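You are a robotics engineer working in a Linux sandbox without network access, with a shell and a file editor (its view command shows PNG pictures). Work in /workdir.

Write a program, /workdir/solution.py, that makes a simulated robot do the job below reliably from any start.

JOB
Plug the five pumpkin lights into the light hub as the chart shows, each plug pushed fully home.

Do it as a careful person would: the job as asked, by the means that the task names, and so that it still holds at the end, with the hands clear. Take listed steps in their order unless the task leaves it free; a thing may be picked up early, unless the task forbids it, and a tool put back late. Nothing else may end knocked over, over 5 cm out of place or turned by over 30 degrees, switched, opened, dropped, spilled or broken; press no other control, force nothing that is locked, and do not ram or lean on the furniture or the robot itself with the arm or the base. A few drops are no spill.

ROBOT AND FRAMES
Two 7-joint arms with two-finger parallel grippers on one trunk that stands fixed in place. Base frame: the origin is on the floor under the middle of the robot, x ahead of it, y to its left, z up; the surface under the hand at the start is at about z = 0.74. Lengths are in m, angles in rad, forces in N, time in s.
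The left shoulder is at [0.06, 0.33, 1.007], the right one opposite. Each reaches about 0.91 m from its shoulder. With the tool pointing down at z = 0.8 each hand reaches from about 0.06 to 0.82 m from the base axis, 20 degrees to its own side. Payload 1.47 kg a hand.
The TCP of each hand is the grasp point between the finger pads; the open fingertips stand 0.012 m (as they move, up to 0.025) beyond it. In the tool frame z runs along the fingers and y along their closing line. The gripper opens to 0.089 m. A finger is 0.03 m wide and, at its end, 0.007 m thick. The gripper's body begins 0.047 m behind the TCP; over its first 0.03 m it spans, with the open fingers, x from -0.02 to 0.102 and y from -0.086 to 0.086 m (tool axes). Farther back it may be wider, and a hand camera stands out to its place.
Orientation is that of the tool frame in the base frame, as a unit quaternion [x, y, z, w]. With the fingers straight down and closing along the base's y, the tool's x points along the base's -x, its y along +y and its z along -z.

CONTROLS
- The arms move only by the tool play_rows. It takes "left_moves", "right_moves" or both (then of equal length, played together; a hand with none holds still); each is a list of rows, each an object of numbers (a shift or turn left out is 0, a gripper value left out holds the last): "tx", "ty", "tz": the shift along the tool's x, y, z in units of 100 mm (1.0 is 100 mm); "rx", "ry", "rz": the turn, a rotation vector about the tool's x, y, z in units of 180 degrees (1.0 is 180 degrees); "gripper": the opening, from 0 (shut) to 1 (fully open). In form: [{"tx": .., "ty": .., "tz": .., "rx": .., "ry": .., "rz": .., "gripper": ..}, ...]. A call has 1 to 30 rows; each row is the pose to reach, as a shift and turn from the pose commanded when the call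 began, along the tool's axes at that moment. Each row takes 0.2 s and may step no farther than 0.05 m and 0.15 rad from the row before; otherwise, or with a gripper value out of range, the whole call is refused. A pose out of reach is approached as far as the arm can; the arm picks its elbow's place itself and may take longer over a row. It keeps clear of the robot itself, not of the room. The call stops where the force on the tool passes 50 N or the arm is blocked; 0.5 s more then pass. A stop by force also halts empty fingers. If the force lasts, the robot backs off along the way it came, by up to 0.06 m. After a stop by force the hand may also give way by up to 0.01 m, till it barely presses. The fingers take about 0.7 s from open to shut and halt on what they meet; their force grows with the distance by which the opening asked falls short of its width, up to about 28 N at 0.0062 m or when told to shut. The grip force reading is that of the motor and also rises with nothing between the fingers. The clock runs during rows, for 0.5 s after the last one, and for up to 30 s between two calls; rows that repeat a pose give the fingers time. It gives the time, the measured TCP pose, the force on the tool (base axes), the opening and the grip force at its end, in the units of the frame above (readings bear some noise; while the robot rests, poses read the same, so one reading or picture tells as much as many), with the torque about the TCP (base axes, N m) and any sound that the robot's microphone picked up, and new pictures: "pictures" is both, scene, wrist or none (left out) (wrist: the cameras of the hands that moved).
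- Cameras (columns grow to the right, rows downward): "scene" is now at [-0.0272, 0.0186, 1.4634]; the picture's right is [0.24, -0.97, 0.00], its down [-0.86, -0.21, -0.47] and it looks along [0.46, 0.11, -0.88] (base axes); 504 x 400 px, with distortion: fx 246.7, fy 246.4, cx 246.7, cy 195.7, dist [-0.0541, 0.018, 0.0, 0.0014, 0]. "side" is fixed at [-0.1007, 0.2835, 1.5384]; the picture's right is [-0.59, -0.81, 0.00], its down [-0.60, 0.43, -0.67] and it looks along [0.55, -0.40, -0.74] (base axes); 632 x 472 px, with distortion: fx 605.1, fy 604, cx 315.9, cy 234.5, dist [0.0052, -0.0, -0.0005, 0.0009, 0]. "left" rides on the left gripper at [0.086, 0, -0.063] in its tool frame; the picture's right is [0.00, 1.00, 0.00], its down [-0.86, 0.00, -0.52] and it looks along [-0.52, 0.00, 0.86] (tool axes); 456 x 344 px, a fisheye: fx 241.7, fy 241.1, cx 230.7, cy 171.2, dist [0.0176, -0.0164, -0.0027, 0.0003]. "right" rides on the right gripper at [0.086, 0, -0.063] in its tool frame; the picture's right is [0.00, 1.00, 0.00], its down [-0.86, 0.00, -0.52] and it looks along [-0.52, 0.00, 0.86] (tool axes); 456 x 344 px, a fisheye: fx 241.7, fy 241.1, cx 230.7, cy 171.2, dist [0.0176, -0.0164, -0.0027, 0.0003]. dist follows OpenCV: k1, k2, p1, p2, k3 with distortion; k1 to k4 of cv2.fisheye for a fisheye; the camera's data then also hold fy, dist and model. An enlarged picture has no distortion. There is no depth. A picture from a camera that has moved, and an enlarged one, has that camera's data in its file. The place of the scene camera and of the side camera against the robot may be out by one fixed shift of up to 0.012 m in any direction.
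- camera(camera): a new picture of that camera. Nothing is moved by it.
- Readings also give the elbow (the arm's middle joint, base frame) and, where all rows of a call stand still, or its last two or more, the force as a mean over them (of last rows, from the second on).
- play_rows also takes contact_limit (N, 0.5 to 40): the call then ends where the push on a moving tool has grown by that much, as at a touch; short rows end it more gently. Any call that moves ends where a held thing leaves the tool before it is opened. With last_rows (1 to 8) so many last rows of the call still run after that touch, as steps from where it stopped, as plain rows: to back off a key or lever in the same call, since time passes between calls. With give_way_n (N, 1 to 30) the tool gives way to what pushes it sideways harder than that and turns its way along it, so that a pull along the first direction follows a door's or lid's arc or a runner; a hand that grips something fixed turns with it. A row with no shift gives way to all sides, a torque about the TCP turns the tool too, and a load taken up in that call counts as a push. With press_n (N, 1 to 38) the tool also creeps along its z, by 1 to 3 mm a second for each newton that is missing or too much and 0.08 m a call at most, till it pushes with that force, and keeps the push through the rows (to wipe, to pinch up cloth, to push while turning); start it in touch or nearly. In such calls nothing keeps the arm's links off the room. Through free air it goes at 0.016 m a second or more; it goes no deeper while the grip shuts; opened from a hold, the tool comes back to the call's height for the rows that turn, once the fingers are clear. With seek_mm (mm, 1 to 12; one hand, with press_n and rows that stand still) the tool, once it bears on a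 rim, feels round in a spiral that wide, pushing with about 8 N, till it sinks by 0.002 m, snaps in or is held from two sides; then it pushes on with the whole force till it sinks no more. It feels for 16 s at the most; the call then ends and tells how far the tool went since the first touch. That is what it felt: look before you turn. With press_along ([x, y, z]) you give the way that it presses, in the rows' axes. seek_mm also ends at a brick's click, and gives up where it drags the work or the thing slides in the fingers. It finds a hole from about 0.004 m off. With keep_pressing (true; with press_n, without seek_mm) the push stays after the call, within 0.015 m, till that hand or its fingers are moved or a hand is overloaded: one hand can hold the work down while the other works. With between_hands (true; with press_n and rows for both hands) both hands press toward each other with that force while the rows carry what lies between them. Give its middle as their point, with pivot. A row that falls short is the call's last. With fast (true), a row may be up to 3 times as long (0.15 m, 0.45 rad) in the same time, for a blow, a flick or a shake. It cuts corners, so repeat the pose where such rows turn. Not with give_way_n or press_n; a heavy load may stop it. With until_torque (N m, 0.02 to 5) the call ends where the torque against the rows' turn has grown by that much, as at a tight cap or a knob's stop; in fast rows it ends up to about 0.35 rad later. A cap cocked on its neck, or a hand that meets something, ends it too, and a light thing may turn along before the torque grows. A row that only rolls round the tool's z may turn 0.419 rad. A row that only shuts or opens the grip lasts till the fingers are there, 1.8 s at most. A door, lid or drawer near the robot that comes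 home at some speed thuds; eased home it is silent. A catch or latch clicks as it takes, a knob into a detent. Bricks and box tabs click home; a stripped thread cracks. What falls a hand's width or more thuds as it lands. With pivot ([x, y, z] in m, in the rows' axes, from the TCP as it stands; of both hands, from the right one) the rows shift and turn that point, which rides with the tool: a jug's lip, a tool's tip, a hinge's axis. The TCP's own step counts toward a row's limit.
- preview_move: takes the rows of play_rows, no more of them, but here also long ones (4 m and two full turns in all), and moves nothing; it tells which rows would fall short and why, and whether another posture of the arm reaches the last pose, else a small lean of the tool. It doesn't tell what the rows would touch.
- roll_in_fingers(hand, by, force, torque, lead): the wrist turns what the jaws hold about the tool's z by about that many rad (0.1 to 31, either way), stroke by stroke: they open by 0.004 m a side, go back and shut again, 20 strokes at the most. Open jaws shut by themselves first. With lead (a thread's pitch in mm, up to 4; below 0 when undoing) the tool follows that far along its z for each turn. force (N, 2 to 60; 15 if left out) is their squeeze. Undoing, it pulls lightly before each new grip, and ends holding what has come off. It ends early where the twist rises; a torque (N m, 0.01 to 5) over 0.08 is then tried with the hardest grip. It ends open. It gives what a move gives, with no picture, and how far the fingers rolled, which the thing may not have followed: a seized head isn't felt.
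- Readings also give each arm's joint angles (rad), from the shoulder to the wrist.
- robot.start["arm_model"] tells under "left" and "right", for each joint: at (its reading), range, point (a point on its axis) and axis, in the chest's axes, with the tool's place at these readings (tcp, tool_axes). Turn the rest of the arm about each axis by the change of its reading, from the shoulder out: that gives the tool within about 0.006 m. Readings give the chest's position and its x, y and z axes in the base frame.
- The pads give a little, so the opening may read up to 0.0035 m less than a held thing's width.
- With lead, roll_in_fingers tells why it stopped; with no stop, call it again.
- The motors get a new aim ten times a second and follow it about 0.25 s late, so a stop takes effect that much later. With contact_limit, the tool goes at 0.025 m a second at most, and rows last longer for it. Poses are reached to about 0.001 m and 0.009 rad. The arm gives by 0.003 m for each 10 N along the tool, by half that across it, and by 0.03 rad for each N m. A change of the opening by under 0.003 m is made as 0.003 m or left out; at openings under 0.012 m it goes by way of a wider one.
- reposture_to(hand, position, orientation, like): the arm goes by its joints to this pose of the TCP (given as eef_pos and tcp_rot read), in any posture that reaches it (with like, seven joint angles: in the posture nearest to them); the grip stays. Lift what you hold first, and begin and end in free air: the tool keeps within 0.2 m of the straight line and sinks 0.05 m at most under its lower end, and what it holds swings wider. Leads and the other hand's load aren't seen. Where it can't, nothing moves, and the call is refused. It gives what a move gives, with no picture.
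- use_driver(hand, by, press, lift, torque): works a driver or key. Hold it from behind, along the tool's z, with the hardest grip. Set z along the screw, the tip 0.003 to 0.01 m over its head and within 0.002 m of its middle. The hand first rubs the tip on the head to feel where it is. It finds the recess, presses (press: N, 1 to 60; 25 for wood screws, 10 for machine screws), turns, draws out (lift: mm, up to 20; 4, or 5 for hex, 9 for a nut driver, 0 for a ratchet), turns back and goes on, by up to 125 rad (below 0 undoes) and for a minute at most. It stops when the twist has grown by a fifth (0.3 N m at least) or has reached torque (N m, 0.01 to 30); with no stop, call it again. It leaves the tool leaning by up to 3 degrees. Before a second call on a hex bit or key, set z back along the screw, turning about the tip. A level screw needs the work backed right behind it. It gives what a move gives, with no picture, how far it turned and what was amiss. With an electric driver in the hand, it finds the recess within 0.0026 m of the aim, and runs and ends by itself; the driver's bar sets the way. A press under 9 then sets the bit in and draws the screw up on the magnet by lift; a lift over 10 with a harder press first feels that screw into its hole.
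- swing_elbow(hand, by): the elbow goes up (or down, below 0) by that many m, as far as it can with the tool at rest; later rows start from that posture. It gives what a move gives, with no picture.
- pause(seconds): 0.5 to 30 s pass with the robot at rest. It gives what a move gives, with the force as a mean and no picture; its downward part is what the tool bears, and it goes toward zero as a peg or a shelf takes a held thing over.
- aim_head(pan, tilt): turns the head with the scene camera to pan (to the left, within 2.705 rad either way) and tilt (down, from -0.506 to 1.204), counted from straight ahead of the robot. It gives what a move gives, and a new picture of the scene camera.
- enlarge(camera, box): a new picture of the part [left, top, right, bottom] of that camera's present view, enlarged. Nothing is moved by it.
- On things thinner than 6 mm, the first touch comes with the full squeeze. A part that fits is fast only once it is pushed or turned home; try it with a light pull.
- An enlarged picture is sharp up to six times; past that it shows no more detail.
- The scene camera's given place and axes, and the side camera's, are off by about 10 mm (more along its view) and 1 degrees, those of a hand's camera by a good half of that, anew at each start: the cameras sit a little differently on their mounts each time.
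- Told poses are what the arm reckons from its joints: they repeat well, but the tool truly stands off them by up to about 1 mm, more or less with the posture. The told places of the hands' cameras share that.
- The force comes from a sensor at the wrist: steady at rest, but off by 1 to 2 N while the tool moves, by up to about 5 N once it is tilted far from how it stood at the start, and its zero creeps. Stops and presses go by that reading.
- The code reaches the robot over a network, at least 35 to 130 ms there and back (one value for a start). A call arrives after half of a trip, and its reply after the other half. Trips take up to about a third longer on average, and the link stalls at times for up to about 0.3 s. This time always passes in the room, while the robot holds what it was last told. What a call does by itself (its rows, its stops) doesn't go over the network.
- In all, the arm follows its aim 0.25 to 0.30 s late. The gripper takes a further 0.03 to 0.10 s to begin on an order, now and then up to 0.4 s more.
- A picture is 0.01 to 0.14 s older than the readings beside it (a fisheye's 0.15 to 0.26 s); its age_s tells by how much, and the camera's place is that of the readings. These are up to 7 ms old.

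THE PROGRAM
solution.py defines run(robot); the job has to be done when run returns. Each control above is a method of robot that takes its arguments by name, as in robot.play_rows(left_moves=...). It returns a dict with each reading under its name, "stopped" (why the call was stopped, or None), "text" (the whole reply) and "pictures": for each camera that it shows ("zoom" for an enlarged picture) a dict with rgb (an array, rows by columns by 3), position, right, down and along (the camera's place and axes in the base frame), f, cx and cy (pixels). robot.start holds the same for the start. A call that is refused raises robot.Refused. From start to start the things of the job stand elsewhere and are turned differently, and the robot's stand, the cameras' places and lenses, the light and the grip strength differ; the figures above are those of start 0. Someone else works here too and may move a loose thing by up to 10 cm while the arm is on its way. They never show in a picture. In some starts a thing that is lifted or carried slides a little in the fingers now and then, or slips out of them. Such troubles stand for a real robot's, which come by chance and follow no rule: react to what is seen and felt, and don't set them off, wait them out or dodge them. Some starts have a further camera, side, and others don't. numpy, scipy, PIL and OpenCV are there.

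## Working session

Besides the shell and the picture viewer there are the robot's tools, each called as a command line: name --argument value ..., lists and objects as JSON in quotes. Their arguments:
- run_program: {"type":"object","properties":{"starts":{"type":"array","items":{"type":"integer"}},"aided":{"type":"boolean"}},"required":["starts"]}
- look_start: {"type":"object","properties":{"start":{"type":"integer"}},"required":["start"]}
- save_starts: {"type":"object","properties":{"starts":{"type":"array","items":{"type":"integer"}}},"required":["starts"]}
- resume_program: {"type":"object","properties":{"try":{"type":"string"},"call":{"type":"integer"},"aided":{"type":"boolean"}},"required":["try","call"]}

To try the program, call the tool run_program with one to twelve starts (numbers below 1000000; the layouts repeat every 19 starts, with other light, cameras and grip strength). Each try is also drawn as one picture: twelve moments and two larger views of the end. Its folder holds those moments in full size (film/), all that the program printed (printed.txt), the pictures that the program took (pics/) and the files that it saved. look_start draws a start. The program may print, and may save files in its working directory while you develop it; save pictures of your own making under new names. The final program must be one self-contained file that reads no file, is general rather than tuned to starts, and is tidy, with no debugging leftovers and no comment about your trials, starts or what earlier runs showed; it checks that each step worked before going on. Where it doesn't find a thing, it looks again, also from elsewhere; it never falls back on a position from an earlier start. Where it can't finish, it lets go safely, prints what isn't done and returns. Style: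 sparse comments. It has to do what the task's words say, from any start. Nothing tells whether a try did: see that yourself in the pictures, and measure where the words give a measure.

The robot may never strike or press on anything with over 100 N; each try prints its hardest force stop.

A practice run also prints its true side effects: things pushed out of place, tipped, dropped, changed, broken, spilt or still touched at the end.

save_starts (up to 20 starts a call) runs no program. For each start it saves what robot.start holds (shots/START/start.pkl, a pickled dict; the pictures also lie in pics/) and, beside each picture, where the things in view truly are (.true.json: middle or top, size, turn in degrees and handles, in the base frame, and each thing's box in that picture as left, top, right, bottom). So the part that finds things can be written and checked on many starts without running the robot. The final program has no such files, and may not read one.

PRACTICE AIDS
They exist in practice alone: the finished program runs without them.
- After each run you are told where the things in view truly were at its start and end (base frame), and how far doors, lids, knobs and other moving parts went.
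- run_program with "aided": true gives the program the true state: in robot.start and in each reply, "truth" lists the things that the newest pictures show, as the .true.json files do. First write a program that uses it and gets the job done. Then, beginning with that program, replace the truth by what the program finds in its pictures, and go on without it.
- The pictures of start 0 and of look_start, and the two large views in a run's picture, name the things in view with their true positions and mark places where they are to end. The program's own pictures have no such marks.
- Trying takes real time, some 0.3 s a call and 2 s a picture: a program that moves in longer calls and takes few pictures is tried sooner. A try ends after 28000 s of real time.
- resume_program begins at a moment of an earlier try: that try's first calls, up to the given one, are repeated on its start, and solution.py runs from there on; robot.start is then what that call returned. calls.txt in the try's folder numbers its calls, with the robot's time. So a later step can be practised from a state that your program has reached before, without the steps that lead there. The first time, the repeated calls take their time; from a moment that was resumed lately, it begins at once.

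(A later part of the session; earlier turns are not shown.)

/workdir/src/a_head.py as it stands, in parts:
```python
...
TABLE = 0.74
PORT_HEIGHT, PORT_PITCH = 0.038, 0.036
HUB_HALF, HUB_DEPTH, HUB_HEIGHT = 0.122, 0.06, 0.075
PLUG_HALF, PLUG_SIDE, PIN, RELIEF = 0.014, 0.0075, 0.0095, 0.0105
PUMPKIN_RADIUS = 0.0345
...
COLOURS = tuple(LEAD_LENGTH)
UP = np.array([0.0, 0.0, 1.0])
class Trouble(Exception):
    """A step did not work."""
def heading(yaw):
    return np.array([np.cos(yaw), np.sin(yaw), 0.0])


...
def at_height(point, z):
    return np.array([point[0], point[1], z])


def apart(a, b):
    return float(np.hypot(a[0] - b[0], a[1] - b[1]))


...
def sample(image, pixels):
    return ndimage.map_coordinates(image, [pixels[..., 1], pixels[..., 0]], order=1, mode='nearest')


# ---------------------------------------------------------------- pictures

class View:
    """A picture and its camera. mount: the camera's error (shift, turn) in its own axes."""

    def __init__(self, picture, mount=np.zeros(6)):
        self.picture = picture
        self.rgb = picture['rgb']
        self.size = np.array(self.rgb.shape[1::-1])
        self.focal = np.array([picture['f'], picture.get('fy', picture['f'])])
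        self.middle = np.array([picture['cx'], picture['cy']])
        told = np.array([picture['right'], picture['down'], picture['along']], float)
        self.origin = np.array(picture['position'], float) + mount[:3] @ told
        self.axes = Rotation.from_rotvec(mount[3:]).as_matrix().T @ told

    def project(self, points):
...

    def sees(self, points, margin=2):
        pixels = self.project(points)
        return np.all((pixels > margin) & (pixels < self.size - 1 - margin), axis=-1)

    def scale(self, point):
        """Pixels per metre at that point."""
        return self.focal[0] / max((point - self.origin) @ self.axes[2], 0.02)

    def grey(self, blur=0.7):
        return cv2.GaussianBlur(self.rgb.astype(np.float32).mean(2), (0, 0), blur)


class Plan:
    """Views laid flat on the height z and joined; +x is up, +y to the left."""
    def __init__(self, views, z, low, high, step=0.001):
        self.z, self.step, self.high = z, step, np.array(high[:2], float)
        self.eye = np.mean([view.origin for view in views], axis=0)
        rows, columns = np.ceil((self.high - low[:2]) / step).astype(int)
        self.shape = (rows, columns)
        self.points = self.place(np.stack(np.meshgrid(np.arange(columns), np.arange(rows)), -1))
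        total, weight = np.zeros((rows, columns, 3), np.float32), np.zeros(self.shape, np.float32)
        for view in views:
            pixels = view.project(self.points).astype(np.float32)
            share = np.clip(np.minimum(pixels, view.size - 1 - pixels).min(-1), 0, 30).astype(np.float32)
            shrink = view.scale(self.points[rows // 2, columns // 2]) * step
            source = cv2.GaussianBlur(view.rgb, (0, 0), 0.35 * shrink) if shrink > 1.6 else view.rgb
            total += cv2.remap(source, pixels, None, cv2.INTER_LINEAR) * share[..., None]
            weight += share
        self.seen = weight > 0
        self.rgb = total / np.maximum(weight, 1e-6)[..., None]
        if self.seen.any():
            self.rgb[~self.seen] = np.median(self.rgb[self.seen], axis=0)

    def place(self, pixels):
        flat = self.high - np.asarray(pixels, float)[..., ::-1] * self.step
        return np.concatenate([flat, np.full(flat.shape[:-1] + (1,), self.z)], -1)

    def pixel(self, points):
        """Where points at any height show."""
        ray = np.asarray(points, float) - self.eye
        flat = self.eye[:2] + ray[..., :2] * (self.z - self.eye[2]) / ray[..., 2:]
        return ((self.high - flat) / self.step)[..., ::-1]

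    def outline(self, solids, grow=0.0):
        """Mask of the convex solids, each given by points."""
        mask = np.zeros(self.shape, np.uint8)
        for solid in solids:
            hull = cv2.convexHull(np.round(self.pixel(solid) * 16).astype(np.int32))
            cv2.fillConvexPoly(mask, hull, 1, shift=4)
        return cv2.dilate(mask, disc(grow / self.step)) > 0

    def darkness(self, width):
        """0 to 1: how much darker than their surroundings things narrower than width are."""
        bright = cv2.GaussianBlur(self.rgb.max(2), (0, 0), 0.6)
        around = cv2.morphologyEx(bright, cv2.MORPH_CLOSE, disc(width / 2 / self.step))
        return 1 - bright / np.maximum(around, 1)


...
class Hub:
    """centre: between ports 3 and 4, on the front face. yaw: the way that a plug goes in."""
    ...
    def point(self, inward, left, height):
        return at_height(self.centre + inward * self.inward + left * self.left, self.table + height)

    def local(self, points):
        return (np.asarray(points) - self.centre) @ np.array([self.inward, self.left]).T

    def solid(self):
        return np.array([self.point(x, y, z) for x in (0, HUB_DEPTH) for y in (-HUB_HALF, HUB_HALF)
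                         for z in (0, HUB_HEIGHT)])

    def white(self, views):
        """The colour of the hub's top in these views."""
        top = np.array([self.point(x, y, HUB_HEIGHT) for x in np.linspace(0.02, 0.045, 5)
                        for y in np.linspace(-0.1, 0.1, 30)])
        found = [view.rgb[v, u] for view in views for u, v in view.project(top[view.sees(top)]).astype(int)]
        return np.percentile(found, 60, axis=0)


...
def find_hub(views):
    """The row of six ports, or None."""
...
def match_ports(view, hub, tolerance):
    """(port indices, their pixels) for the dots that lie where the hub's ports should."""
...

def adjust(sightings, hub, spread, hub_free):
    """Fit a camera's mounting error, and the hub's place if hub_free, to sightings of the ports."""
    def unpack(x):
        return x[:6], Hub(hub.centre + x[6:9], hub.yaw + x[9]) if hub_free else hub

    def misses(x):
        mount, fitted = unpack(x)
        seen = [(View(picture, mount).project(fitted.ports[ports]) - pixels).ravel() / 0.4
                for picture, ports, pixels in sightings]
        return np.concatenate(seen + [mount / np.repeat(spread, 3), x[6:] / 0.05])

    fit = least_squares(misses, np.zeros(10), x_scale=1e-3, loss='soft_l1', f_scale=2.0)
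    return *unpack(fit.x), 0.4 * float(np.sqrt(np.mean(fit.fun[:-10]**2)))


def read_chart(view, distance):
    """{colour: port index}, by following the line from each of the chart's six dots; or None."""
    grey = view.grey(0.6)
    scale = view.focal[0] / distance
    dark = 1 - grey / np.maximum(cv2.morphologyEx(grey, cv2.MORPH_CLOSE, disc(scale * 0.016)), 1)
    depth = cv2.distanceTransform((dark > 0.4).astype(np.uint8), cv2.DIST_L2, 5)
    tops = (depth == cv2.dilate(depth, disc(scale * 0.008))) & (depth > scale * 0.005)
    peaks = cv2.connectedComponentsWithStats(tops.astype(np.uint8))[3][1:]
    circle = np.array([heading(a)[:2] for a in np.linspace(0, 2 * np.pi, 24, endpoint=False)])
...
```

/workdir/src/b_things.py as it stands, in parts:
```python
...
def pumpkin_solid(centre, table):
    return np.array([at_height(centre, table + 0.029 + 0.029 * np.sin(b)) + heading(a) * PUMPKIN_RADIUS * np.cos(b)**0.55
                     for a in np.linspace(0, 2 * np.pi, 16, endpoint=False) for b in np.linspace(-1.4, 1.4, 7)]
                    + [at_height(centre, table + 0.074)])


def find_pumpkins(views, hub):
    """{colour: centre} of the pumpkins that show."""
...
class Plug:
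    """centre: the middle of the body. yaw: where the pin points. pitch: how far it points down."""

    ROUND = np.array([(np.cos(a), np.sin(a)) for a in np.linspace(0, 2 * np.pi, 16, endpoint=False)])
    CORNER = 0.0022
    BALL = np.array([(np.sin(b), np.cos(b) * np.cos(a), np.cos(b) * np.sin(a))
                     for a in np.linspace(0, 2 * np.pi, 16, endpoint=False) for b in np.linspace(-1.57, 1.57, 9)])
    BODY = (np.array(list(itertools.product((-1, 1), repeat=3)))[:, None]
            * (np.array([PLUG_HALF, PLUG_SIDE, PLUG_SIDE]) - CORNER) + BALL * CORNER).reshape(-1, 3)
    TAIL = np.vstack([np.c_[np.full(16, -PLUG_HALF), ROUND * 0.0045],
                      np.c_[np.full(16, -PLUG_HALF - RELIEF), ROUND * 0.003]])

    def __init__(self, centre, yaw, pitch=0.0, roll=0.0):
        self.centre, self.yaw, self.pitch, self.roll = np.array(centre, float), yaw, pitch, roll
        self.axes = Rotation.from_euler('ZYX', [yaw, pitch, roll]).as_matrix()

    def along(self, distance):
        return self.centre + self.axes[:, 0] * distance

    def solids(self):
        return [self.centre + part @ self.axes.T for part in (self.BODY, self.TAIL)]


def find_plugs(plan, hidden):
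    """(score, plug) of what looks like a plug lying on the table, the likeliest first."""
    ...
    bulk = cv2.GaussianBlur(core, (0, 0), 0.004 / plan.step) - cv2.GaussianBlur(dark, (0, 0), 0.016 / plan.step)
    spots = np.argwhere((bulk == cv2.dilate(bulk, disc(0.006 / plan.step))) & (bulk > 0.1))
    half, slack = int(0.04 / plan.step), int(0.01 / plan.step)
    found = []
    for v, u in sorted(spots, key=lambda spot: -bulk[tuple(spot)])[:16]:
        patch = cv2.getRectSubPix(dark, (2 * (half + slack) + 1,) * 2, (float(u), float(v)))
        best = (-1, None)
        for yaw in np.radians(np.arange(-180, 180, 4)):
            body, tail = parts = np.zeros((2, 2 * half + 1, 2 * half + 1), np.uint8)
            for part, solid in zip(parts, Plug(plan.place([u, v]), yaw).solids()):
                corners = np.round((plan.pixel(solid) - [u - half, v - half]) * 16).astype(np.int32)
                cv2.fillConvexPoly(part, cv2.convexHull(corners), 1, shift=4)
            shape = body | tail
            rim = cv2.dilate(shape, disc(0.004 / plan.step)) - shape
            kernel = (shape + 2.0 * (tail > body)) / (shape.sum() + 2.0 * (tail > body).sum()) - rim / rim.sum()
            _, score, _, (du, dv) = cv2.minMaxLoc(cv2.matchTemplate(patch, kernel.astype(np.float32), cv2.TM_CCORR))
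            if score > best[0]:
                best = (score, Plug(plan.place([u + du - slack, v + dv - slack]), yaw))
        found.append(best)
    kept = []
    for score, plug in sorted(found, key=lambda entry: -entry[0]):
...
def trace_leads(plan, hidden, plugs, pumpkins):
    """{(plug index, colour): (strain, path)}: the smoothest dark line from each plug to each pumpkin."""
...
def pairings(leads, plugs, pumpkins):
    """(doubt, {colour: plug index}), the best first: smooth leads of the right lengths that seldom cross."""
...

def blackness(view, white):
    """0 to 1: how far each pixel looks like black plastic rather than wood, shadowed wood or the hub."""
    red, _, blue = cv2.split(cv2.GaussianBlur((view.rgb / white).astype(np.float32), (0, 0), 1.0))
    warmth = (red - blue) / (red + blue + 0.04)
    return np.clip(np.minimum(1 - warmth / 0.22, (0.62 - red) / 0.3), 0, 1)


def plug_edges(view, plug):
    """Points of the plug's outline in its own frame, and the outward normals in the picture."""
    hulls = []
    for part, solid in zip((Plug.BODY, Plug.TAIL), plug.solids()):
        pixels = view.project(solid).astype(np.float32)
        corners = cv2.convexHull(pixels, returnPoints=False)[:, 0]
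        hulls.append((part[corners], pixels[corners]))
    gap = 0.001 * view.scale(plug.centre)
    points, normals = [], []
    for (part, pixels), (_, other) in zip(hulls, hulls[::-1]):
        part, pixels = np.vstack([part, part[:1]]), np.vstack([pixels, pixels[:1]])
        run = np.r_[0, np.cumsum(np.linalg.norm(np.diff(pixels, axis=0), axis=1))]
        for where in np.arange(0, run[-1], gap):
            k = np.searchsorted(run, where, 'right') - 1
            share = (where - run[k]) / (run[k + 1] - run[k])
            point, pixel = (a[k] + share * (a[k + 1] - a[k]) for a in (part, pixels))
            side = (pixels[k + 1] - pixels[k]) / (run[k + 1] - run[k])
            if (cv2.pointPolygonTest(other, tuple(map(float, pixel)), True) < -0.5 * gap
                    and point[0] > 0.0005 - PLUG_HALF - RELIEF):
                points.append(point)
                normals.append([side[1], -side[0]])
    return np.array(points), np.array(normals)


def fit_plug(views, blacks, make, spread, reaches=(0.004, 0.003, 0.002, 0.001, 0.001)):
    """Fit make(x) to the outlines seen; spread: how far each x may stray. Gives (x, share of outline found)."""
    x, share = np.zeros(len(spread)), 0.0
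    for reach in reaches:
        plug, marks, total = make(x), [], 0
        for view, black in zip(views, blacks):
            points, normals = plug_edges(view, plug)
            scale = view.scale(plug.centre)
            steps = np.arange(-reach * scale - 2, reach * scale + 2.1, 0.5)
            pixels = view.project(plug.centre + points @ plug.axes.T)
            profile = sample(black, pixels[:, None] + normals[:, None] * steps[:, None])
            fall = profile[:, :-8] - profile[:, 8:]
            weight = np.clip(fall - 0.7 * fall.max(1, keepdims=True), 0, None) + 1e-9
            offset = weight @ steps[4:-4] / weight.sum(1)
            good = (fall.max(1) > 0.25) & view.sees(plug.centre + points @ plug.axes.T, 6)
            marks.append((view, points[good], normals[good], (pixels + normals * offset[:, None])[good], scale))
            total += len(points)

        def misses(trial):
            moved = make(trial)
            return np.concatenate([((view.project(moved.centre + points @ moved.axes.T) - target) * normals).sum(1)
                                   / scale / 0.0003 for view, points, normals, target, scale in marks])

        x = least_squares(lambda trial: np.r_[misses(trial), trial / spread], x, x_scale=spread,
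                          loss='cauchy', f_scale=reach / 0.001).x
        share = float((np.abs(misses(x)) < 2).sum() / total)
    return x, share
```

View /workdir/dev/v.png

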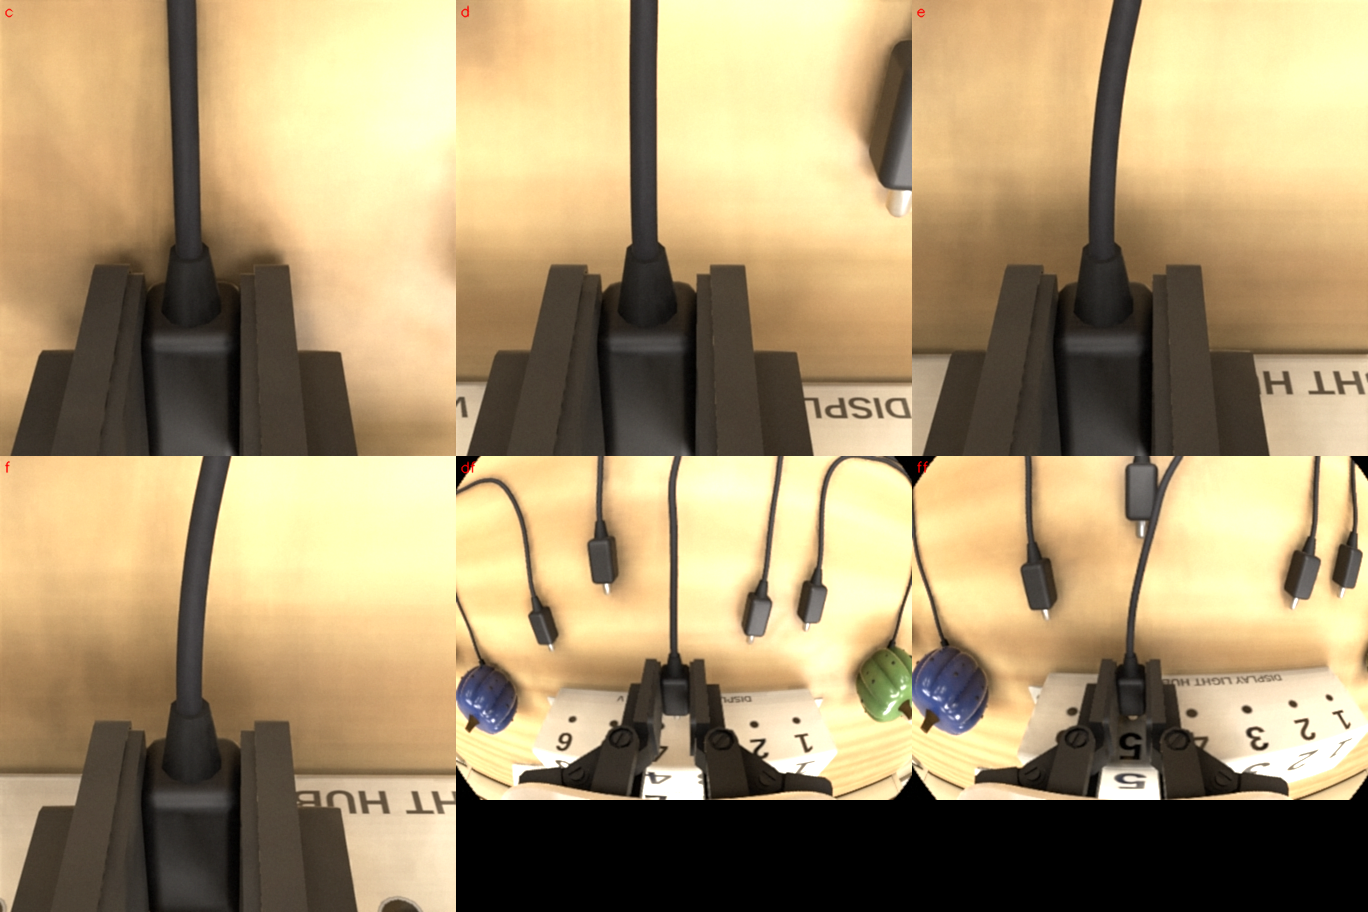

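```bash
cd /workdir; python3 - <<'E'
import re
p='src/a_head.py'; s=open(p).read()
s=s.replace("PLUG_HALF, PLUG_SIDE, PIN, RELIEF = 0.014, 0.0075, 0.0095, 0.0105","PLUG_HALF, PLUG_SIDE, PIN, RELIEF = 0.014, 0.0075, 0.0095, 0.0097")
s=s.replace('''    def __init__(self, picture, mount=np.zeros(6)):
        self.picture = picture
''','''    def __init__(self, picture, mount=np.zeros(6), screens=()):
        self.picture, self.screens = picture, screens
''')
s=s.replace('''    def sees(self, points, margin=2):
        pixels = self.project(points)
        return np.all((pixels > margin) & (pixels < self.size - 1 - margin), axis=-1)
''','''    def sees(self, points, margin=2):
        pixels = self.project(points)
        return np.all((pixels > margin) & (pixels < self.size - 1 - margin), axis=-1)

    def outline(self, solids):
        return fill_hulls(self.rgb.shape[:2], [self.project(solid) for solid in solids])

    def box(self, points):
        """The part of the picture that holds these points."""
        pixels = self.project(points)
        low = np.clip(pixels.min(0), 0, self.size - 24)
        return np.r_[low, np.clip(pixels.max(0), low + 24, self.size)].astype(int).tolist()
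''')
s=s.replace('''# ---------------------------------------------------------------- pictures
''','''def fill_hulls(shape, clouds):
    mask = np.zeros(shape, np.uint8)
    for cloud in clouds:
        corners = np.round(np.clip(cloud, -9000, 9000) * 16).astype(np.int32)
        cv2.fillConvexPoly(mask, cv2.convexHull(corners), 1, shift=4)
    return mask


def cuboid(xs, ys, zs):
    return np.array(list(itertools.product(xs, ys, zs)), float)


# ---------------------------------------------------------------- pictures
''')
s=s.replace('''            shrink = view.scale''','''            share *= 1 - cv2.remap(view.outline(view.screens), pixels, None, cv2.INTER_NEAREST)
            shrink = view.scale''')
s=s.replace('''        mask = np.zeros(self.shape, np.uint8)
        for solid in solids:
            hull = cv2.convexHull(np.round(self.pixel(solid) * 16).astype(np.int32))
            cv2.fillConvexPoly(mask, hull, 1, shift=4)
        return cv2.dilate''','''        mask = fill_hulls(self.shape, [self.pixel(solid) for solid in solids])
        return cv2.dilate''')
s=s.replace('''    """A picture and its camera. mount: the camera's error (shift, turn) in its own axes."""''','''    """A picture and its camera.

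    mount: the camera's error (shift, turn) in its own axes. screens: solids that block the view.
    """''')
s=s.replace('''    def local(self, points):''','''    def area(self, inward, left, height=(0.0,)):
        return np.array([self.point(*corner) for corner in cuboid(inward, left, height)])

    def local(self, points):''')
s=s.replace('''        return np.array([self.point(x, y, z) for x in (0, HUB_DEPTH) for y in (-HUB_HALF, HUB_HALF)
                         for z in (0, HUB_HEIGHT)])''','''        return self.area((0, HUB_DEPTH), (-HUB_HALF, HUB_HALF), (0, HUB_HEIGHT))''')
s=s.replace('''        top = np.array([self.point(x, y, HUB_HEIGHT) for x in np.linspace(0.02, 0.045, 5)
                        for y in np.linspace(-0.1, 0.1, 30)])
''','''        top = self.area(np.linspace(0.01, 0.04, 5), np.linspace(-0.1, 0.1, 30), [HUB_HEIGHT])
''')
a=s.index('def adjust('); b=s.index('def read_chart')
s=s[:a]+'''def adjust(sightings, hub, height_spread):
    """Fit the camera's mounting error and the hub's place to sightings of the ports; gives the miss in pixels too."""
    spread = np.array([0.008] * 3 + [0.012] * 3 + [0.05, 0.05, height_spread, 0.2])

    def unpack(x):
        return x[:6], Hub(hub.centre + x[6:9], hub.yaw + x[9])

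    def misses(x):
        mount, fitted = unpack(x)
        seen = [(View(picture, mount).project(fitted.ports[ports]) - pixels).ravel() / 0.4
                for picture, ports, pixels in sightings]
        return np.concatenate(seen + [x / spread])

    fit = least_squares(misses, np.zeros(10), x_scale=1e-3, loss='soft_l1', f_scale=2.0)
    return *unpack(fit.x), 0.4 * float(np.sqrt(np.mean(fit.fun[:-10]**2)))


'''+s[b:]
open(p,'w').write(s)

p='src/b_things.py'; s=open(p).read()
a=s.index('def blackness'); b=s.index('def plug_edges')
s=s[:a]+s[b:]
s=s.replace("CORNER = 0.0022","CORNER = 0.0023").replace("ROUND * 0.0045","ROUND * 0.0047")
s=s.replace("(np.array(list(itertools.product((-1, 1), repeat=3)))[:, None]\n            * (np","(cuboid((-1, 1), (-1, 1), (-1, 1))[:, None]\n            * (np")
s=s.replace('''            body, tail = parts = np.zeros((2, 2 * half + 1, 2 * half + 1), np.uint8)
            for part, solid in zip(parts, Plug(plan.place([u, v]), yaw).solids()):
                corners = np.round((plan.pixel(solid) - [u - half, v - half]) * 16).astype(np.int32)
                cv2.fillConvexPoly(part, cv2.convexHull(corners), 1, shift=4)
''','''            body, tail = (fill_hulls((2 * half + 1,) * 2, [plan.pixel(solid) - [u - half, v - half]])
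                          for solid in Plug(plan.place([u, v]), yaw).solids())
''')
a=s.index('def fit_plug')
s=s[:a]+'''def fit_plug(view, make, spread, reaches=(0.004, 0.003, 0.002, 0.001, 0.001)):
    """Fit make(x) to the outline seen; spread: how far each x may stray. Gives the share of outline found too."""
    bright = np.log(cv2.GaussianBlur(view.rgb[..., 0].astype(np.float32), (0, 0), 0.8) + 6)
    screened = view.outline(view.screens).astype(np.float32)
    x, spread = np.zeros(len(spread)), np.array(spread)
    for reach in reaches:
        plug = make(x)
        points, normals = plug_edges(view, plug)
        scale = view.scale(plug.centre)
        pixels = view.project(plug.centre + points @ plug.axes.T)
        open_to_view = view.sees(plug.centre + points @ plug.axes.T, 6) & (sample(screened, pixels) < 0.5)
        steps = np.arange(-reach * scale - 2, reach * scale + 2.1, 0.5)
        profile = sample(bright, pixels[:, None] + normals[:, None] * steps[:, None])
        rise = profile[:, 8:] - profile[:, :-8]
        weight = np.clip(rise - 0.7 * rise.max(1, keepdims=True), 0, None) + 1e-9
        targets = pixels + normals * (weight @ steps[4:-4] / weight.sum(1))[:, None]
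        good = open_to_view & (rise.max(1) > 0.18)

        def misses(trial):
            moved = make(trial)
            found = view.project(moved.centre + points[good] @ moved.axes.T)
            return ((found - targets[good]) * normals[good]).sum(1) / scale / 0.0003

        x = least_squares(lambda trial: np.r_[misses(trial), trial / spread], x, x_scale=spread,
                          loss='cauchy', f_scale=reach / 0.001).x
    return make(x), float((np.abs(misses(x)) < 2).sum() / max(open_to_view.sum(), 12))
'''
open(p,'w').write(s)
E
cat > src/c_arm.py <<'E'


# ---------------------------------------------------------------- the arm

FINGER_HALF, FINGER_THICK, FINGER_TIP = 0.015, 0.007, 0.025
WRIST, SHOULDER, EASY_REACH = 0.247, (0.06, 0.33), 0.675


def tool_down(yaw, lean=0.0):
    """Tool axes with the fingers down, closing across the heading yaw and leaning along it."""
    return Rotation.from_euler('ZY', [yaw, -lean]).as_matrix() @ np.diag([-1.0, 1.0, -1.0])


class Arm:
    def __init__(self, robot, side):
        self.robot, self.side, self.mount = robot, side, np.zeros(6)
        self.shoulder = np.array(SHOULDER) * [1, 1 if side == 'left' else -1]
        self.read(robot.start)
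        self.lens = robot.start['pictures'][side]
        self.lens_place = (self.lens['position'] - self.position) @ self.axes
        self.lens_axes = np.array([self.lens[name] for name in ('right', 'down', 'along')]) @ self.axes

    def read(self, reply):
        self.position = np.array(reply[f'{self.side}_eef_pos'], float)
        self.axes = Rotation.from_quat(reply[f'{self.side}_tcp_rot']).as_matrix()
        self.force = np.array(reply[f'{self.side}_ft_force'], float)
        self.width = reply[f'{self.side}_width']
        return reply

    def play(self, rows, **options):
        return self.read(self.robot.play_rows(**{f'{self.side}_moves': rows}, **options))

    def row(self, position, axes):
        shift = (position - self.position) @ self.axes * 10
        turn = Rotation.from_matrix(self.axes.T @ axes).as_rotvec() / np.pi
        return dict(zip(('tx', 'ty', 'tz', 'rx', 'ry', 'rz'), np.r_[shift, turn].tolist()))

    def follow(self, poses, step=0.04, opening=None, **options):
        """Go straight from pose to pose; gives why it stopped, or None."""
        way = [(self.position, self.axes)]
        for position, axes in poses:
            start, start_axes = way[-1]
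            turn = Rotation.from_matrix(start_axes.T @ axes).as_rotvec()
            count = int(max(np.linalg.norm(position - start) / step, np.linalg.norm(turn) / 0.12)) + 1
            way += [(start + share * (position - start), start_axes @ Rotation.from_rotvec(share * turn).as_matrix())
                    for share in np.arange(1, count + 1) / count]
        grip = {} if opening is None else {'gripper': opening / 0.089}
        for first in range(1, len(way), 29):
            rows = [{**self.row(*pose), **grip} for pose in way[first:first + 29]]
            stopped = self.play(rows + rows[-1:], **options)['stopped']
            if stopped:
                return stopped
            if np.linalg.norm(self.position - way[first:first + 29][-1][0]) > 0.008:
                return 'the pose is out of reach'
        return None

    def go(self, *poses, **options):
        stopped = self.follow(poses, **options)
        if stopped:
            raise Trouble(f'the {self.side} arm stopped: {stopped}')

    def shifted(self, shift):
        return self.position + shift, self.axes

    def raised(self, z):
        return at_height(self.position, max(z, self.position[2])), self.axes

    def grip(self, opening):
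        self.play([{'gripper': opening / 0.089}] * 2)

    def lean(self, point):
        """The lean of the tool that keeps this point within easy reach."""
        ahead, aside = point[:2] - self.shoulder
        too_far = ahead - np.sqrt(max(EASY_REACH**2 - aside**2, 0))
        return float(np.arcsin(np.clip(too_far / WRIST, 0, 0.4)))

    def fingers(self, margin):
        """Convex solids round the fingers and their links."""
        inner, tip = self.width / 2, FINGER_TIP if self.width < 0.06 else 0.015
        parts = [cuboid((-half - margin, half + margin), (inner - margin, inner + thick + margin), (back, end + margin))
                 for half, thick, back, end in ((FINGER_HALF, FINGER_THICK, -0.03, tip),
                                                (FINGER_HALF, 0.016, -0.03, tip - 0.018),
                                                (FINGER_HALF, 0.05, -0.045, tip - 0.04))]
        return [self.position + (part * [1, side, 1]) @ self.axes.T for part in parts for side in (-1, 1)]

    def look(self, points, margin=0.003):
        """An enlarged picture of these points from the hand's camera."""
        axes = dict(zip(('right', 'down', 'along'), self.lens_axes @ self.axes.T))
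        whole = View({**self.lens, **axes, 'position': self.position + self.axes @ self.lens_place}, self.mount)
        picture = self.robot.enlarge(camera=self.side, box=whole.box(points))['pictures']['zoom']
        return View(picture, self.mount, self.fingers(margin))


def park(arms):
    """Both hands go up and out to the sides, out of the head's view."""
    goals = [np.array([0.3, 0.52 * np.sign(arm.shoulder[1]), 1.08]) for arm in arms]
    for arm, goal in zip(arms, goals):
        arm.go(arm.raised(1.0), (goal, tool_down(0)))
E
cat > src/d_job.py <<'E'


# ---------------------------------------------------------------- the job

TIP_GAP = 0.0045      # fingertips over the table in a grip: a lead fits under them
NOSE = 0.005          # a held plug's body stands out this far in front of the fingers
OPEN = 0.028
CARRY = 0.065
CLEAR = 0.125         # the TCP's height over the table at which it passes over everything


class Job:
    def __init__(self, robot):
        self.robot = robot
        self.arms = [Arm(robot, 'left'), Arm(robot, 'right')]
        self.arm = self.hub = self.chart = self.held = None
        self.pumpkins, self.plugs, self.leads, self.seated = {}, {}, {}, set()

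    # ------------------------------------------------------------ getting to know the scene

    def find_hub_and_chart(self):
        for pan, tilt in ((0.0, 0.92), (0.2, 0.85), (-0.2, 1.0)):
            whole = View(self.robot.aim_head(pan=pan, tilt=tilt)['pictures']['scene'])

            def look(points):
                return View(self.robot.enlarge(camera='scene', box=whole.box(points))['pictures']['zoom'])

            views = []
            for y in (-0.13, 0.13, -0.39, 0.39):
                if self.hub is None:
                    views.append(look(cuboid((0.42, 0.82), (y - 0.15, y + 0.15), [TABLE + PORT_HEIGHT])))
                    self.hub = find_hub(views)
            for half in (0.34, 0.45) if self.hub else ():
                view = look(self.hub.area((0.1, 0.36), (-half, half), (0.0, 0.26)))
                self.chart = read_chart(view, np.linalg.norm(self.hub.point(0.2, 0, 0.1) - view.origin))
                if self.chart:
                    return
        raise Trouble('the chart could not be read' if self.hub else 'the hub was not found')

    def calibrate(self):
        """Place the hub and the hand's camera exactly, from several views of the ports."""
        arm, sightings = self.arm, []
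        stands = ((-0.09, 0, 0.23, 0, 0.15), (-0.07, 0, 0.125, 0, 0.2), (-0.13, 0, 0.115, 0, 0.5),
                  (-0.1, -0.07, 0.13, 0.45, 0.3), (-0.1, 0.07, 0.13, -0.6, 0.3), (-0.17, 0, 0.2, 0, 0.45),
                  (-0.12, 0, 0.13, 0, 0.0))
        for inward, left, height, yaw, lean in stands:
            arm.follow([(self.hub.point(inward, left, height), tool_down(self.hub.yaw + yaw, lean))], opening=0.089)
            pad = 0.012 if sightings else 0.04
            view = arm.look(self.hub.area((-pad, pad), (-0.09 - pad, 0, 0.09 + pad), [PORT_HEIGHT]))
            seen = self.hub if sightings else find_hub([view])
            if seen is None:
                continue
            ports, pixels = match_ports(view, seen, 0.014)
            if len(ports) >= 3:
                sightings.append((view.picture, ports, pixels))
                arm.mount, self.hub, miss = adjust(sightings, seen, 0.004)
        if len(sightings) < 4 or miss > 1.5:
            raise Trouble('the ports were not seen well enough')
        return sightings

    def touch_table(self):
        """The table's height as the fingertips find it, at the barest spot near the ports."""
        hub, arm = self.hub, self.arm
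        spots = hub.area(np.arange(-0.14, -0.035, 0.01), np.arange(-0.12, 0.121, 0.01))
        spot = spots[np.argmax(np.minimum(sample(self.room, self.plan.pixel(spots)), 0.035)
                               - 0.03 * np.linalg.norm(hub.local(spots) + [0.05, 0], axis=1))]
        lean = arm.lean(spot)
        arm.go(self.tip_pose(spot, hub.yaw, lean, 0.1), self.tip_pose(spot, hub.yaw, lean, 0.012), opening=0.015)
        before = arm.force
        if not arm.follow([self.tip_pose(spot, hub.yaw, lean, -0.008)], step=0.001, contact_limit=3):
            raise Trouble('the fingers did not meet the table')
        lowest = arm.position + arm.axes @ [0, 0, FINGER_TIP]
        table = lowest[2] - FINGER_HALF * abs(arm.axes[2, 0])
        arm.go(arm.raised(hub.table + CLEAR))
        return table

    def survey(self, shift=0.0):
        """Look over the table from above; find the pumpkins and the loose plugs, and tell whose they are."""
        hub, arm = self.hub, self.arm
        arm.go(arm.raised(hub.table + CLEAR), (hub.point(-0.19, shift, 0.385), tool_down(hub.yaw)), opening=0.089)
        views = [arm.look(hub.area((-0.2, 0.03), (-0.17, 0.17)))]
        views += [arm.look(hub.area((-0.3, 0.06), (0.1 * side, 0.36 * side))) for side in (-1, 1)]
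        self.pumpkins.update(find_pumpkins(views, hub))
        low, high = hub.centre - [0.38, 0.56, 0], hub.centre + [0.12, 0.56, 0]
        self.plan = plan = Plan(views, hub.table + PLUG_SIDE, low, high)
        solids = [pumpkin_solid(centre, hub.table) for centre in self.pumpkins.values()]
        solids += [solid for colour in self.seated for solid in self.home(colour).solids()]
        hidden = plan.outline(solids + [hub.solid()], 0.002) | (hub.local(plan.points)[..., 0] > 0.09)
        taken = hidden | ~plan.seen | (plan.darkness(0.05) > 0.35)
        self.room = ndimage.distance_transform_edt(~taken) * plan.step
        loose = [colour for colour in COLOURS if colour not in self.seated]
        found = [plug for _, plug in find_plugs(plan, hidden)[:len(loose)]]
        if len(found) < len(loose) or len(self.pumpkins) < len(COLOURS):
            raise Trouble('not every plug and pumpkin was seen')
        if self.plugs:
            order = min(itertools.permutations(found), key=lambda order: sum(
                np.log1p((apart(plug.centre, self.plugs[colour].centre) / 0.008)**2) for colour, plug in zip(loose, order)))
            self.plugs = dict(zip(loose, order))
        else:
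            plan = Plan(views, hub.table + 0.003, low, high)
            leads = trace_leads(plan, plan.outline(solids + [plug.solids()[0] for plug in found], 0.001), found, self.pumpkins)
            self.plugs = {colour: found[index] for colour, index in pairings(leads, found, self.pumpkins)[0][1].items()}

    # ------------------------------------------------------------ poses

    def home(self, colour, gap=0.0):
        """That colour's plug in its port, or this gap short of it."""
        return Plug(self.hub.ports[self.chart[colour]] - self.hub.inward * (PLUG_HALF + gap), self.hub.yaw)

    def tip_pose(self, point, yaw, lean, height):
        """The pose with the fingertips over this point, their lowest corner this high over the table."""
        axes = tool_down(yaw, lean)
        return at_height(point, self.hub.table + height + FINGER_HALF * abs(np.sin(lean))) - FINGER_TIP * axes[:, 2], axes

    def grip_pose(self, plug, lean, height):
        return self.tip_pose(plug.along(PLUG_HALF - NOSE - FINGER_HALF), plug.yaw, lean, height)

    def holding_pose(self, plug):
        """The pose that puts the held plug there."""
        centre, lean = self.held
        axes = tool_down(plug.yaw, lean)
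        return plug.centre - axes @ centre, axes

    def held_plug(self):
        centre, lean = self.held
        yaw, pitch, roll = Rotation.from_matrix(self.arm.axes @ tool_down(0, lean).T).as_euler('ZYX')
        return Plug(self.arm.position + self.arm.axes @ centre, yaw, pitch, roll)

    # ------------------------------------------------------------ steps

    def pick(self, colour):
        arm, plug = self.arm, self.plugs[colour]
        lean = max(arm.lean(plug.centre), arm.lean(self.home(colour).centre))
        arm.go(self.grip_pose(plug, lean, 0.11), self.grip_pose(plug, lean, 0.05), opening=0.045)
        view = arm.look(plug.centre + cuboid((-0.035, 0.035), (-0.035, 0.035), [0]))
        plug, share = fit_plug(view, lambda x: Plug(plug.centre + x[:3], plug.yaw + x[3], x[4], x[5]),
                               (0.005, 0.005, 0.0005, 0.15, 0.01, 0.01))
        if share < 0.5:
            raise Trouble(f'the {colour} plug is not where it lay')
        self.plugs[colour] = plug
        arm.go(self.grip_pose(plug, lean, 0.045), opening=OPEN)
        arm.follow([self.grip_pose(plug, lean, TIP_GAP)], step=0.004, contact_limit=5)
        arm.grip(0)
        if not 0.0125 < arm.width < 0.017:
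            raise Trouble(f'the fingers did not close on the {colour} plug')
        centre = (at_height(plug.centre, self.hub.table + PLUG_SIDE) - arm.position) @ arm.axes
        self.held = (centre * [1, 0, 1], float(np.arcsin(arm.axes[:, 2] @ heading(plug.yaw))))

    def check_grip(self):
        """See how the plug sits in the fingers now."""
        before, (centre, lean) = self.held_plug(), self.held
        view = self.arm.look(before.centre + cuboid((-0.035, 0.03), (-0.015, 0.015), (-0.008, 0.012)), margin=0.0012)

        def make(x):
            return Plug(before.centre + self.arm.axes @ x[:3], before.yaw, before.pitch + x[3], before.roll)

        plug, share = fit_plug(view, make, (0.002, 0.001, 0.002, 0.06))
        return plug, share

    def carry(self, goal):
        """Take the held plug up, across and down to the goal."""
        arm, z = self.arm, self.hub.table + CARRY
        here = self.held_plug()
        back = min(0.0, -0.05 - self.hub.local(here.centre)[0]) * self.hub.inward
        way = [Plug(at_height(here.centre + back, z), here.yaw), Plug(at_height(goal.centre - 0.015 * self.hub.inward, z), goal.yaw), goal]
        arm.go(*map(self.holding_pose, way), step=0.015)

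    def plug_in(self, colour):
        arm = self.arm
        self.carry(self.home(colour, PIN + 0.01))
        self.check_grip()
        arm.follow([self.holding_pose(self.home(colour, 0.004))], step=0.002, contact_limit=3)
        reply = arm.play([{}] * 15, press_n=25, press_along=(self.hub.inward @ arm.axes).tolist(), seek_mm=4)
        self.let_go()
        self.seated.add(colour)
        return 'snap' in reply['text']

    def let_go(self):
        arm = self.arm
        arm.grip(0.024)
        self.held = None
        arm.go(arm.shifted(0.025 * UP - 0.003 * self.hub.inward), step=0.01)

    def gap(self, colour):
        """How far that plug stands out of its port, and the share of its outline found."""
        arm, plug = self.arm, self.home(colour)
        arm.go(self.grip_pose(plug, arm.lean(plug.centre), 0.085), opening=0.05)
        view = arm.look(plug.centre + cuboid((-0.035, 0.025), (-0.05, 0.05), [0]))
        fitted, share = fit_plug(view, lambda x: Plug(plug.centre + x[:3], plug.yaw), (0.005, 0.001, 0.0005))
        return float((plug.centre - fitted.centre) @ self.hub.inward), share

    def do(self):
        park(self.arms)
        self.find_hub_and_chart()
        ports = self.hub.ports[list(self.chart.values())]
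        self.arm = min(self.arms, key=lambda arm: max(apart(arm.shoulder, port) for port in ports))
        sightings = self.calibrate()
        self.survey()
        felt = Hub(at_height(self.hub.centre, self.touch_table() + PORT_HEIGHT), self.hub.yaw)
        self.arm.mount, self.hub, _ = adjust(sightings, felt, 0.00005)
        for colour in ORDER:
            try:
                self.pick(colour)
                self.plug_in(colour)
                self.gap(colour)
            except Trouble as trouble:
                print(trouble)
                self.let_go()
            self.survey()


ORDER = ('orange', 'white', 'blue', 'green', 'yellow')


def run(robot):
    job = Job(robot)
    try:
        job.do()
    except (Trouble, robot.Refused) as trouble:
        print('Not done:', trouble)
E
cat > dev/debug_tail.py <<'E'


# ---- development only
import pickle as _pk, time as _time
_LOG = open('log.txt', 'w')
_T = {}
def _log(*a):
    print(*a, file=_LOG, flush=True)
def _mm(v): return np.round(np.array(v, float) * 1000, 1).tolist()
def _pl(p): return f'{_mm(p.centre)} {np.degrees([p.yaw, p.pitch, p.roll]).round(1).tolist()}'
class _Robot:
    def __init__(s, r): s._r = r; s.n = 0; s.start = r.start; s.Refused = r.Refused
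    def __getattr__(s, name):
        f = getattr(s._r, name)
        def g(**k):
            s.n += 1
            rep = f(**k)
            for t in rep.get('truth', []): _T[t['name']] = t
            if name == 'play_rows':
                h = 'left' if 'left_moves' in k else 'right'
                o = {a: (np.round(b, 2).tolist() if a == 'press_along' else b) for a, b in k.items() if 'moves' not in a}
                extra = [l for l in rep['text'].split('\n') if 'heard' in l or 'since the first' in l or 'short' in l]
                e = Rotation.from_matrix(Rotation.from_quat(rep[h + '_tcp_rot']).as_matrix() @ np.diag([-1., 1, -1])).as_euler('ZYX', degrees=True)
                _log(f"  #{s.n} t{rep['time_s']} {h[0]} n{len(k[h+'_moves'])} {o or ''} {_mm(rep[h+'_eef_pos'])} {e.round(1).tolist()} F{rep[h+'_ft_force']} w{rep[h+'_width']} g{rep[h+'_grip_force']}", rep['stopped'] or '', *extra)
            else:
                _log(f'  #{s.n} {name} {k}')
            return rep
        return g
_SAVED = []
def _wrap(owner, name, show=None):
    f = owner[name] if isinstance(owner, dict) else getattr(owner, name)
    def g(*a, **k):
        _log(f'>{name}', *[x for x in a if isinstance(x, (str, float, int))])
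        t = _time.process_time()
        try: r = f(*a, **k)
        except Exception as e:
            _log(f'!{name}', repr(e)); raise
        if show: _log(f'<{name}', f'{_time.process_time()-t:.1f}s', show(r, *a))
        return r
    if isinstance(owner, dict): owner[name] = g
    else: setattr(owner, name, g)
def _state(r, j, *a):
    s = '\n'.join(f"    {c} {_pl(p)} true {_T.get(c+' pumpkin plug', {}).get('centre')} {_T.get(c+' pumpkin plug', {}).get('yaw')}" for c, p in j.plugs.items())
    _pk.dump(dict(hub=(j.hub.centre, j.hub.yaw), mount=j.arm.mount, chart=j.chart, pumpkins=j.pumpkins, seated=set(j.seated), plugs={c: (p.centre, p.yaw) for c, p in j.plugs.items()}, truth=dict(_T), n=j.robot.n), open(f'state{j.robot.n:03d}.pkl', 'wb'))
    return '\n' + s + '\n    ' + ' '.join(f"{c[0]}{_mm(p[:2])}{_mm(p[:2]-np.array(_T[c+' pumpkin light']['centre'][:2])) if c+' pumpkin light' in _T else ''}" for c, p in j.pumpkins.items())
_look = Arm.look
def _look2(s, *a, **k):
    v = _look(s, *a, **k)
    _pk.dump(dict(picture={q: w for q, w in v.picture.items() if q != 'rgb'}, mount=s.mount, screens=v.screens, position=s.position, axes=s.axes, width=s.width, truth=dict(_T)), open(f'view{s.robot.n:03d}.pkl', 'wb'))
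    return v
Arm.look = _look2
_G = globals()
_wrap(_G, 'adjust', lambda r, *a: f'n{[len(x[1]) for x in a[0]]} {_mm(r[0][:3])} {np.degrees(r[0][3:]).round(2).tolist()} hub {_mm(r[1].centre)} {np.degrees(r[1].yaw):.2f} miss {r[2]:.2f}')
_wrap(_G, 'fit_plug', lambda r, v, make, sp, *a: f'{_pl(r[0])} from {_pl(make(np.zeros(len(sp))))} share {r[1]:.2f}')
_wrap(_G, 'find_plugs', lambda r, *a: [round(s, 2) for s, _ in r])
_wrap(_G, 'pairings', lambda r, *a: [round(s) for s, _ in r[:3]])
for _n in dir(Job):
    if _n in ('survey',): _wrap(Job, _n, _state)
    elif not _n.startswith('_') and 'pose' not in _n and _n not in ('home', 'held_plug', 'do', 'calibrate', 'check_grip') and callable(getattr(Job, _n)): _wrap(Job, _n, lambda r, *a: r)
_run = run
def run(robot):
    _run(_Robot(robot))
E
cat > dev/build.sh <<'E'
#!/bin/sh
cd /workdir
cat src/[a-y]_*.py > solution.py
[ "$1" = final ] || cat dev/debug_tail.py >> solution.py
python3 -m py_compile solution.py && wc -l solution.py
E
chmod +x dev/build.sh; dev/build.sh
```

```text
917 solution.py
```

run_program --starts '[5]' --aided true

```text
start 5: the program crashed; ended at 27 s after 24 calls; force stops 0; side effects: none; picture: runs/009_start5/film.png
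truly, at the start (base frame, m): orange pumpkin lead middle [0.449, 0.185, 0.742]; orange pumpkin plug middle [0.57, -0.018, 0.747], turned -88.0 degrees; white pumpkin lead middle [0.479, 0.178, 0.742]; white pumpkin plug middle [0.553, 0.033, 0.747], turned -97.0 degrees; green pumpkin lead middle [0.507, 0.134, 0.743]; green pumpkin plug middle [0.565, 0.069, 0.747], turned -92.0 degrees; blue pumpkin lead middle [0.49, -0.186, 0.743]; blue pumpkin plug middle [0.554, -0.123, 0.747], turned -89.0 degrees; yellow pumpkin lead middle [0.467, -0.199, 0.742]; yellow pumpkin plug middle [0.573, -0.067, 0.747], turned -93.0 degrees; blue pumpkin light middle [0.63, -0.226, 0.776], turned -89.0 degrees; green pumpkin light middle [0.642, 0.174, 0.776], turned -92.0 degrees; white pumpkin light middle [0.654, 0.266, 0.776], turned -97.0 degrees; yellow pumpkin light middle [0.635, -0.315, 0.776], turned -93.0 degrees; orange pumpkin light middle [0.634, 0.363, 0.776], turned -88.0 degrees
truly, at the end (base frame, m): orange pumpkin lead middle [0.449, 0.185, 0.742]; orange pumpkin plug middle [0.57, -0.018, 0.747], turned -88.0 degrees; white pumpkin lead middle [0.479, 0.178, 0.742]; white pumpkin plug middle [0.553, 0.033, 0.747], turned -97.0 degrees; green pumpkin lead middle [0.507, 0.134, 0.743]; green pumpkin plug middle [0.565, 0.069, 0.747], turned -92.0 degrees; blue pumpkin lead middle [0.49, -0.186, 0.743]; blue pumpkin plug middle [0.554, -0.123, 0.747], turned -89.0 degrees; yellow pumpkin lead middle [0.467, -0.199, 0.742]; yellow pumpkin plug middle [0.573, -0.067, 0.747], turned -93.0 degrees
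Traceback (most recent call last):
  File "solution.py", line 917, in run
    _run(_Robot(robot))
    ~~~~^^^^^^^^^^^^^^^
  File "solution.py", line 853, in run
    job.do()
    ~~~~~~^^
  File "solution.py", line 833, in do
    self.survey()
    ~~~~~~~~~~~^^
  File "solution.py", line 890, in g
    try: r = f(*a, **k)
             ~^^^^^^^^^
  File "solution.py", line 737, in survey
    self.plugs = {colour: found[index] for colour, index in pairings(leads, found, self.pumpkins)[0][1].items()}
                                                            ~~~~~~~~~~~~~~~~~~~~~~~~~~~~~~~~~~~~~^^^
IndexError: list index out of range
```

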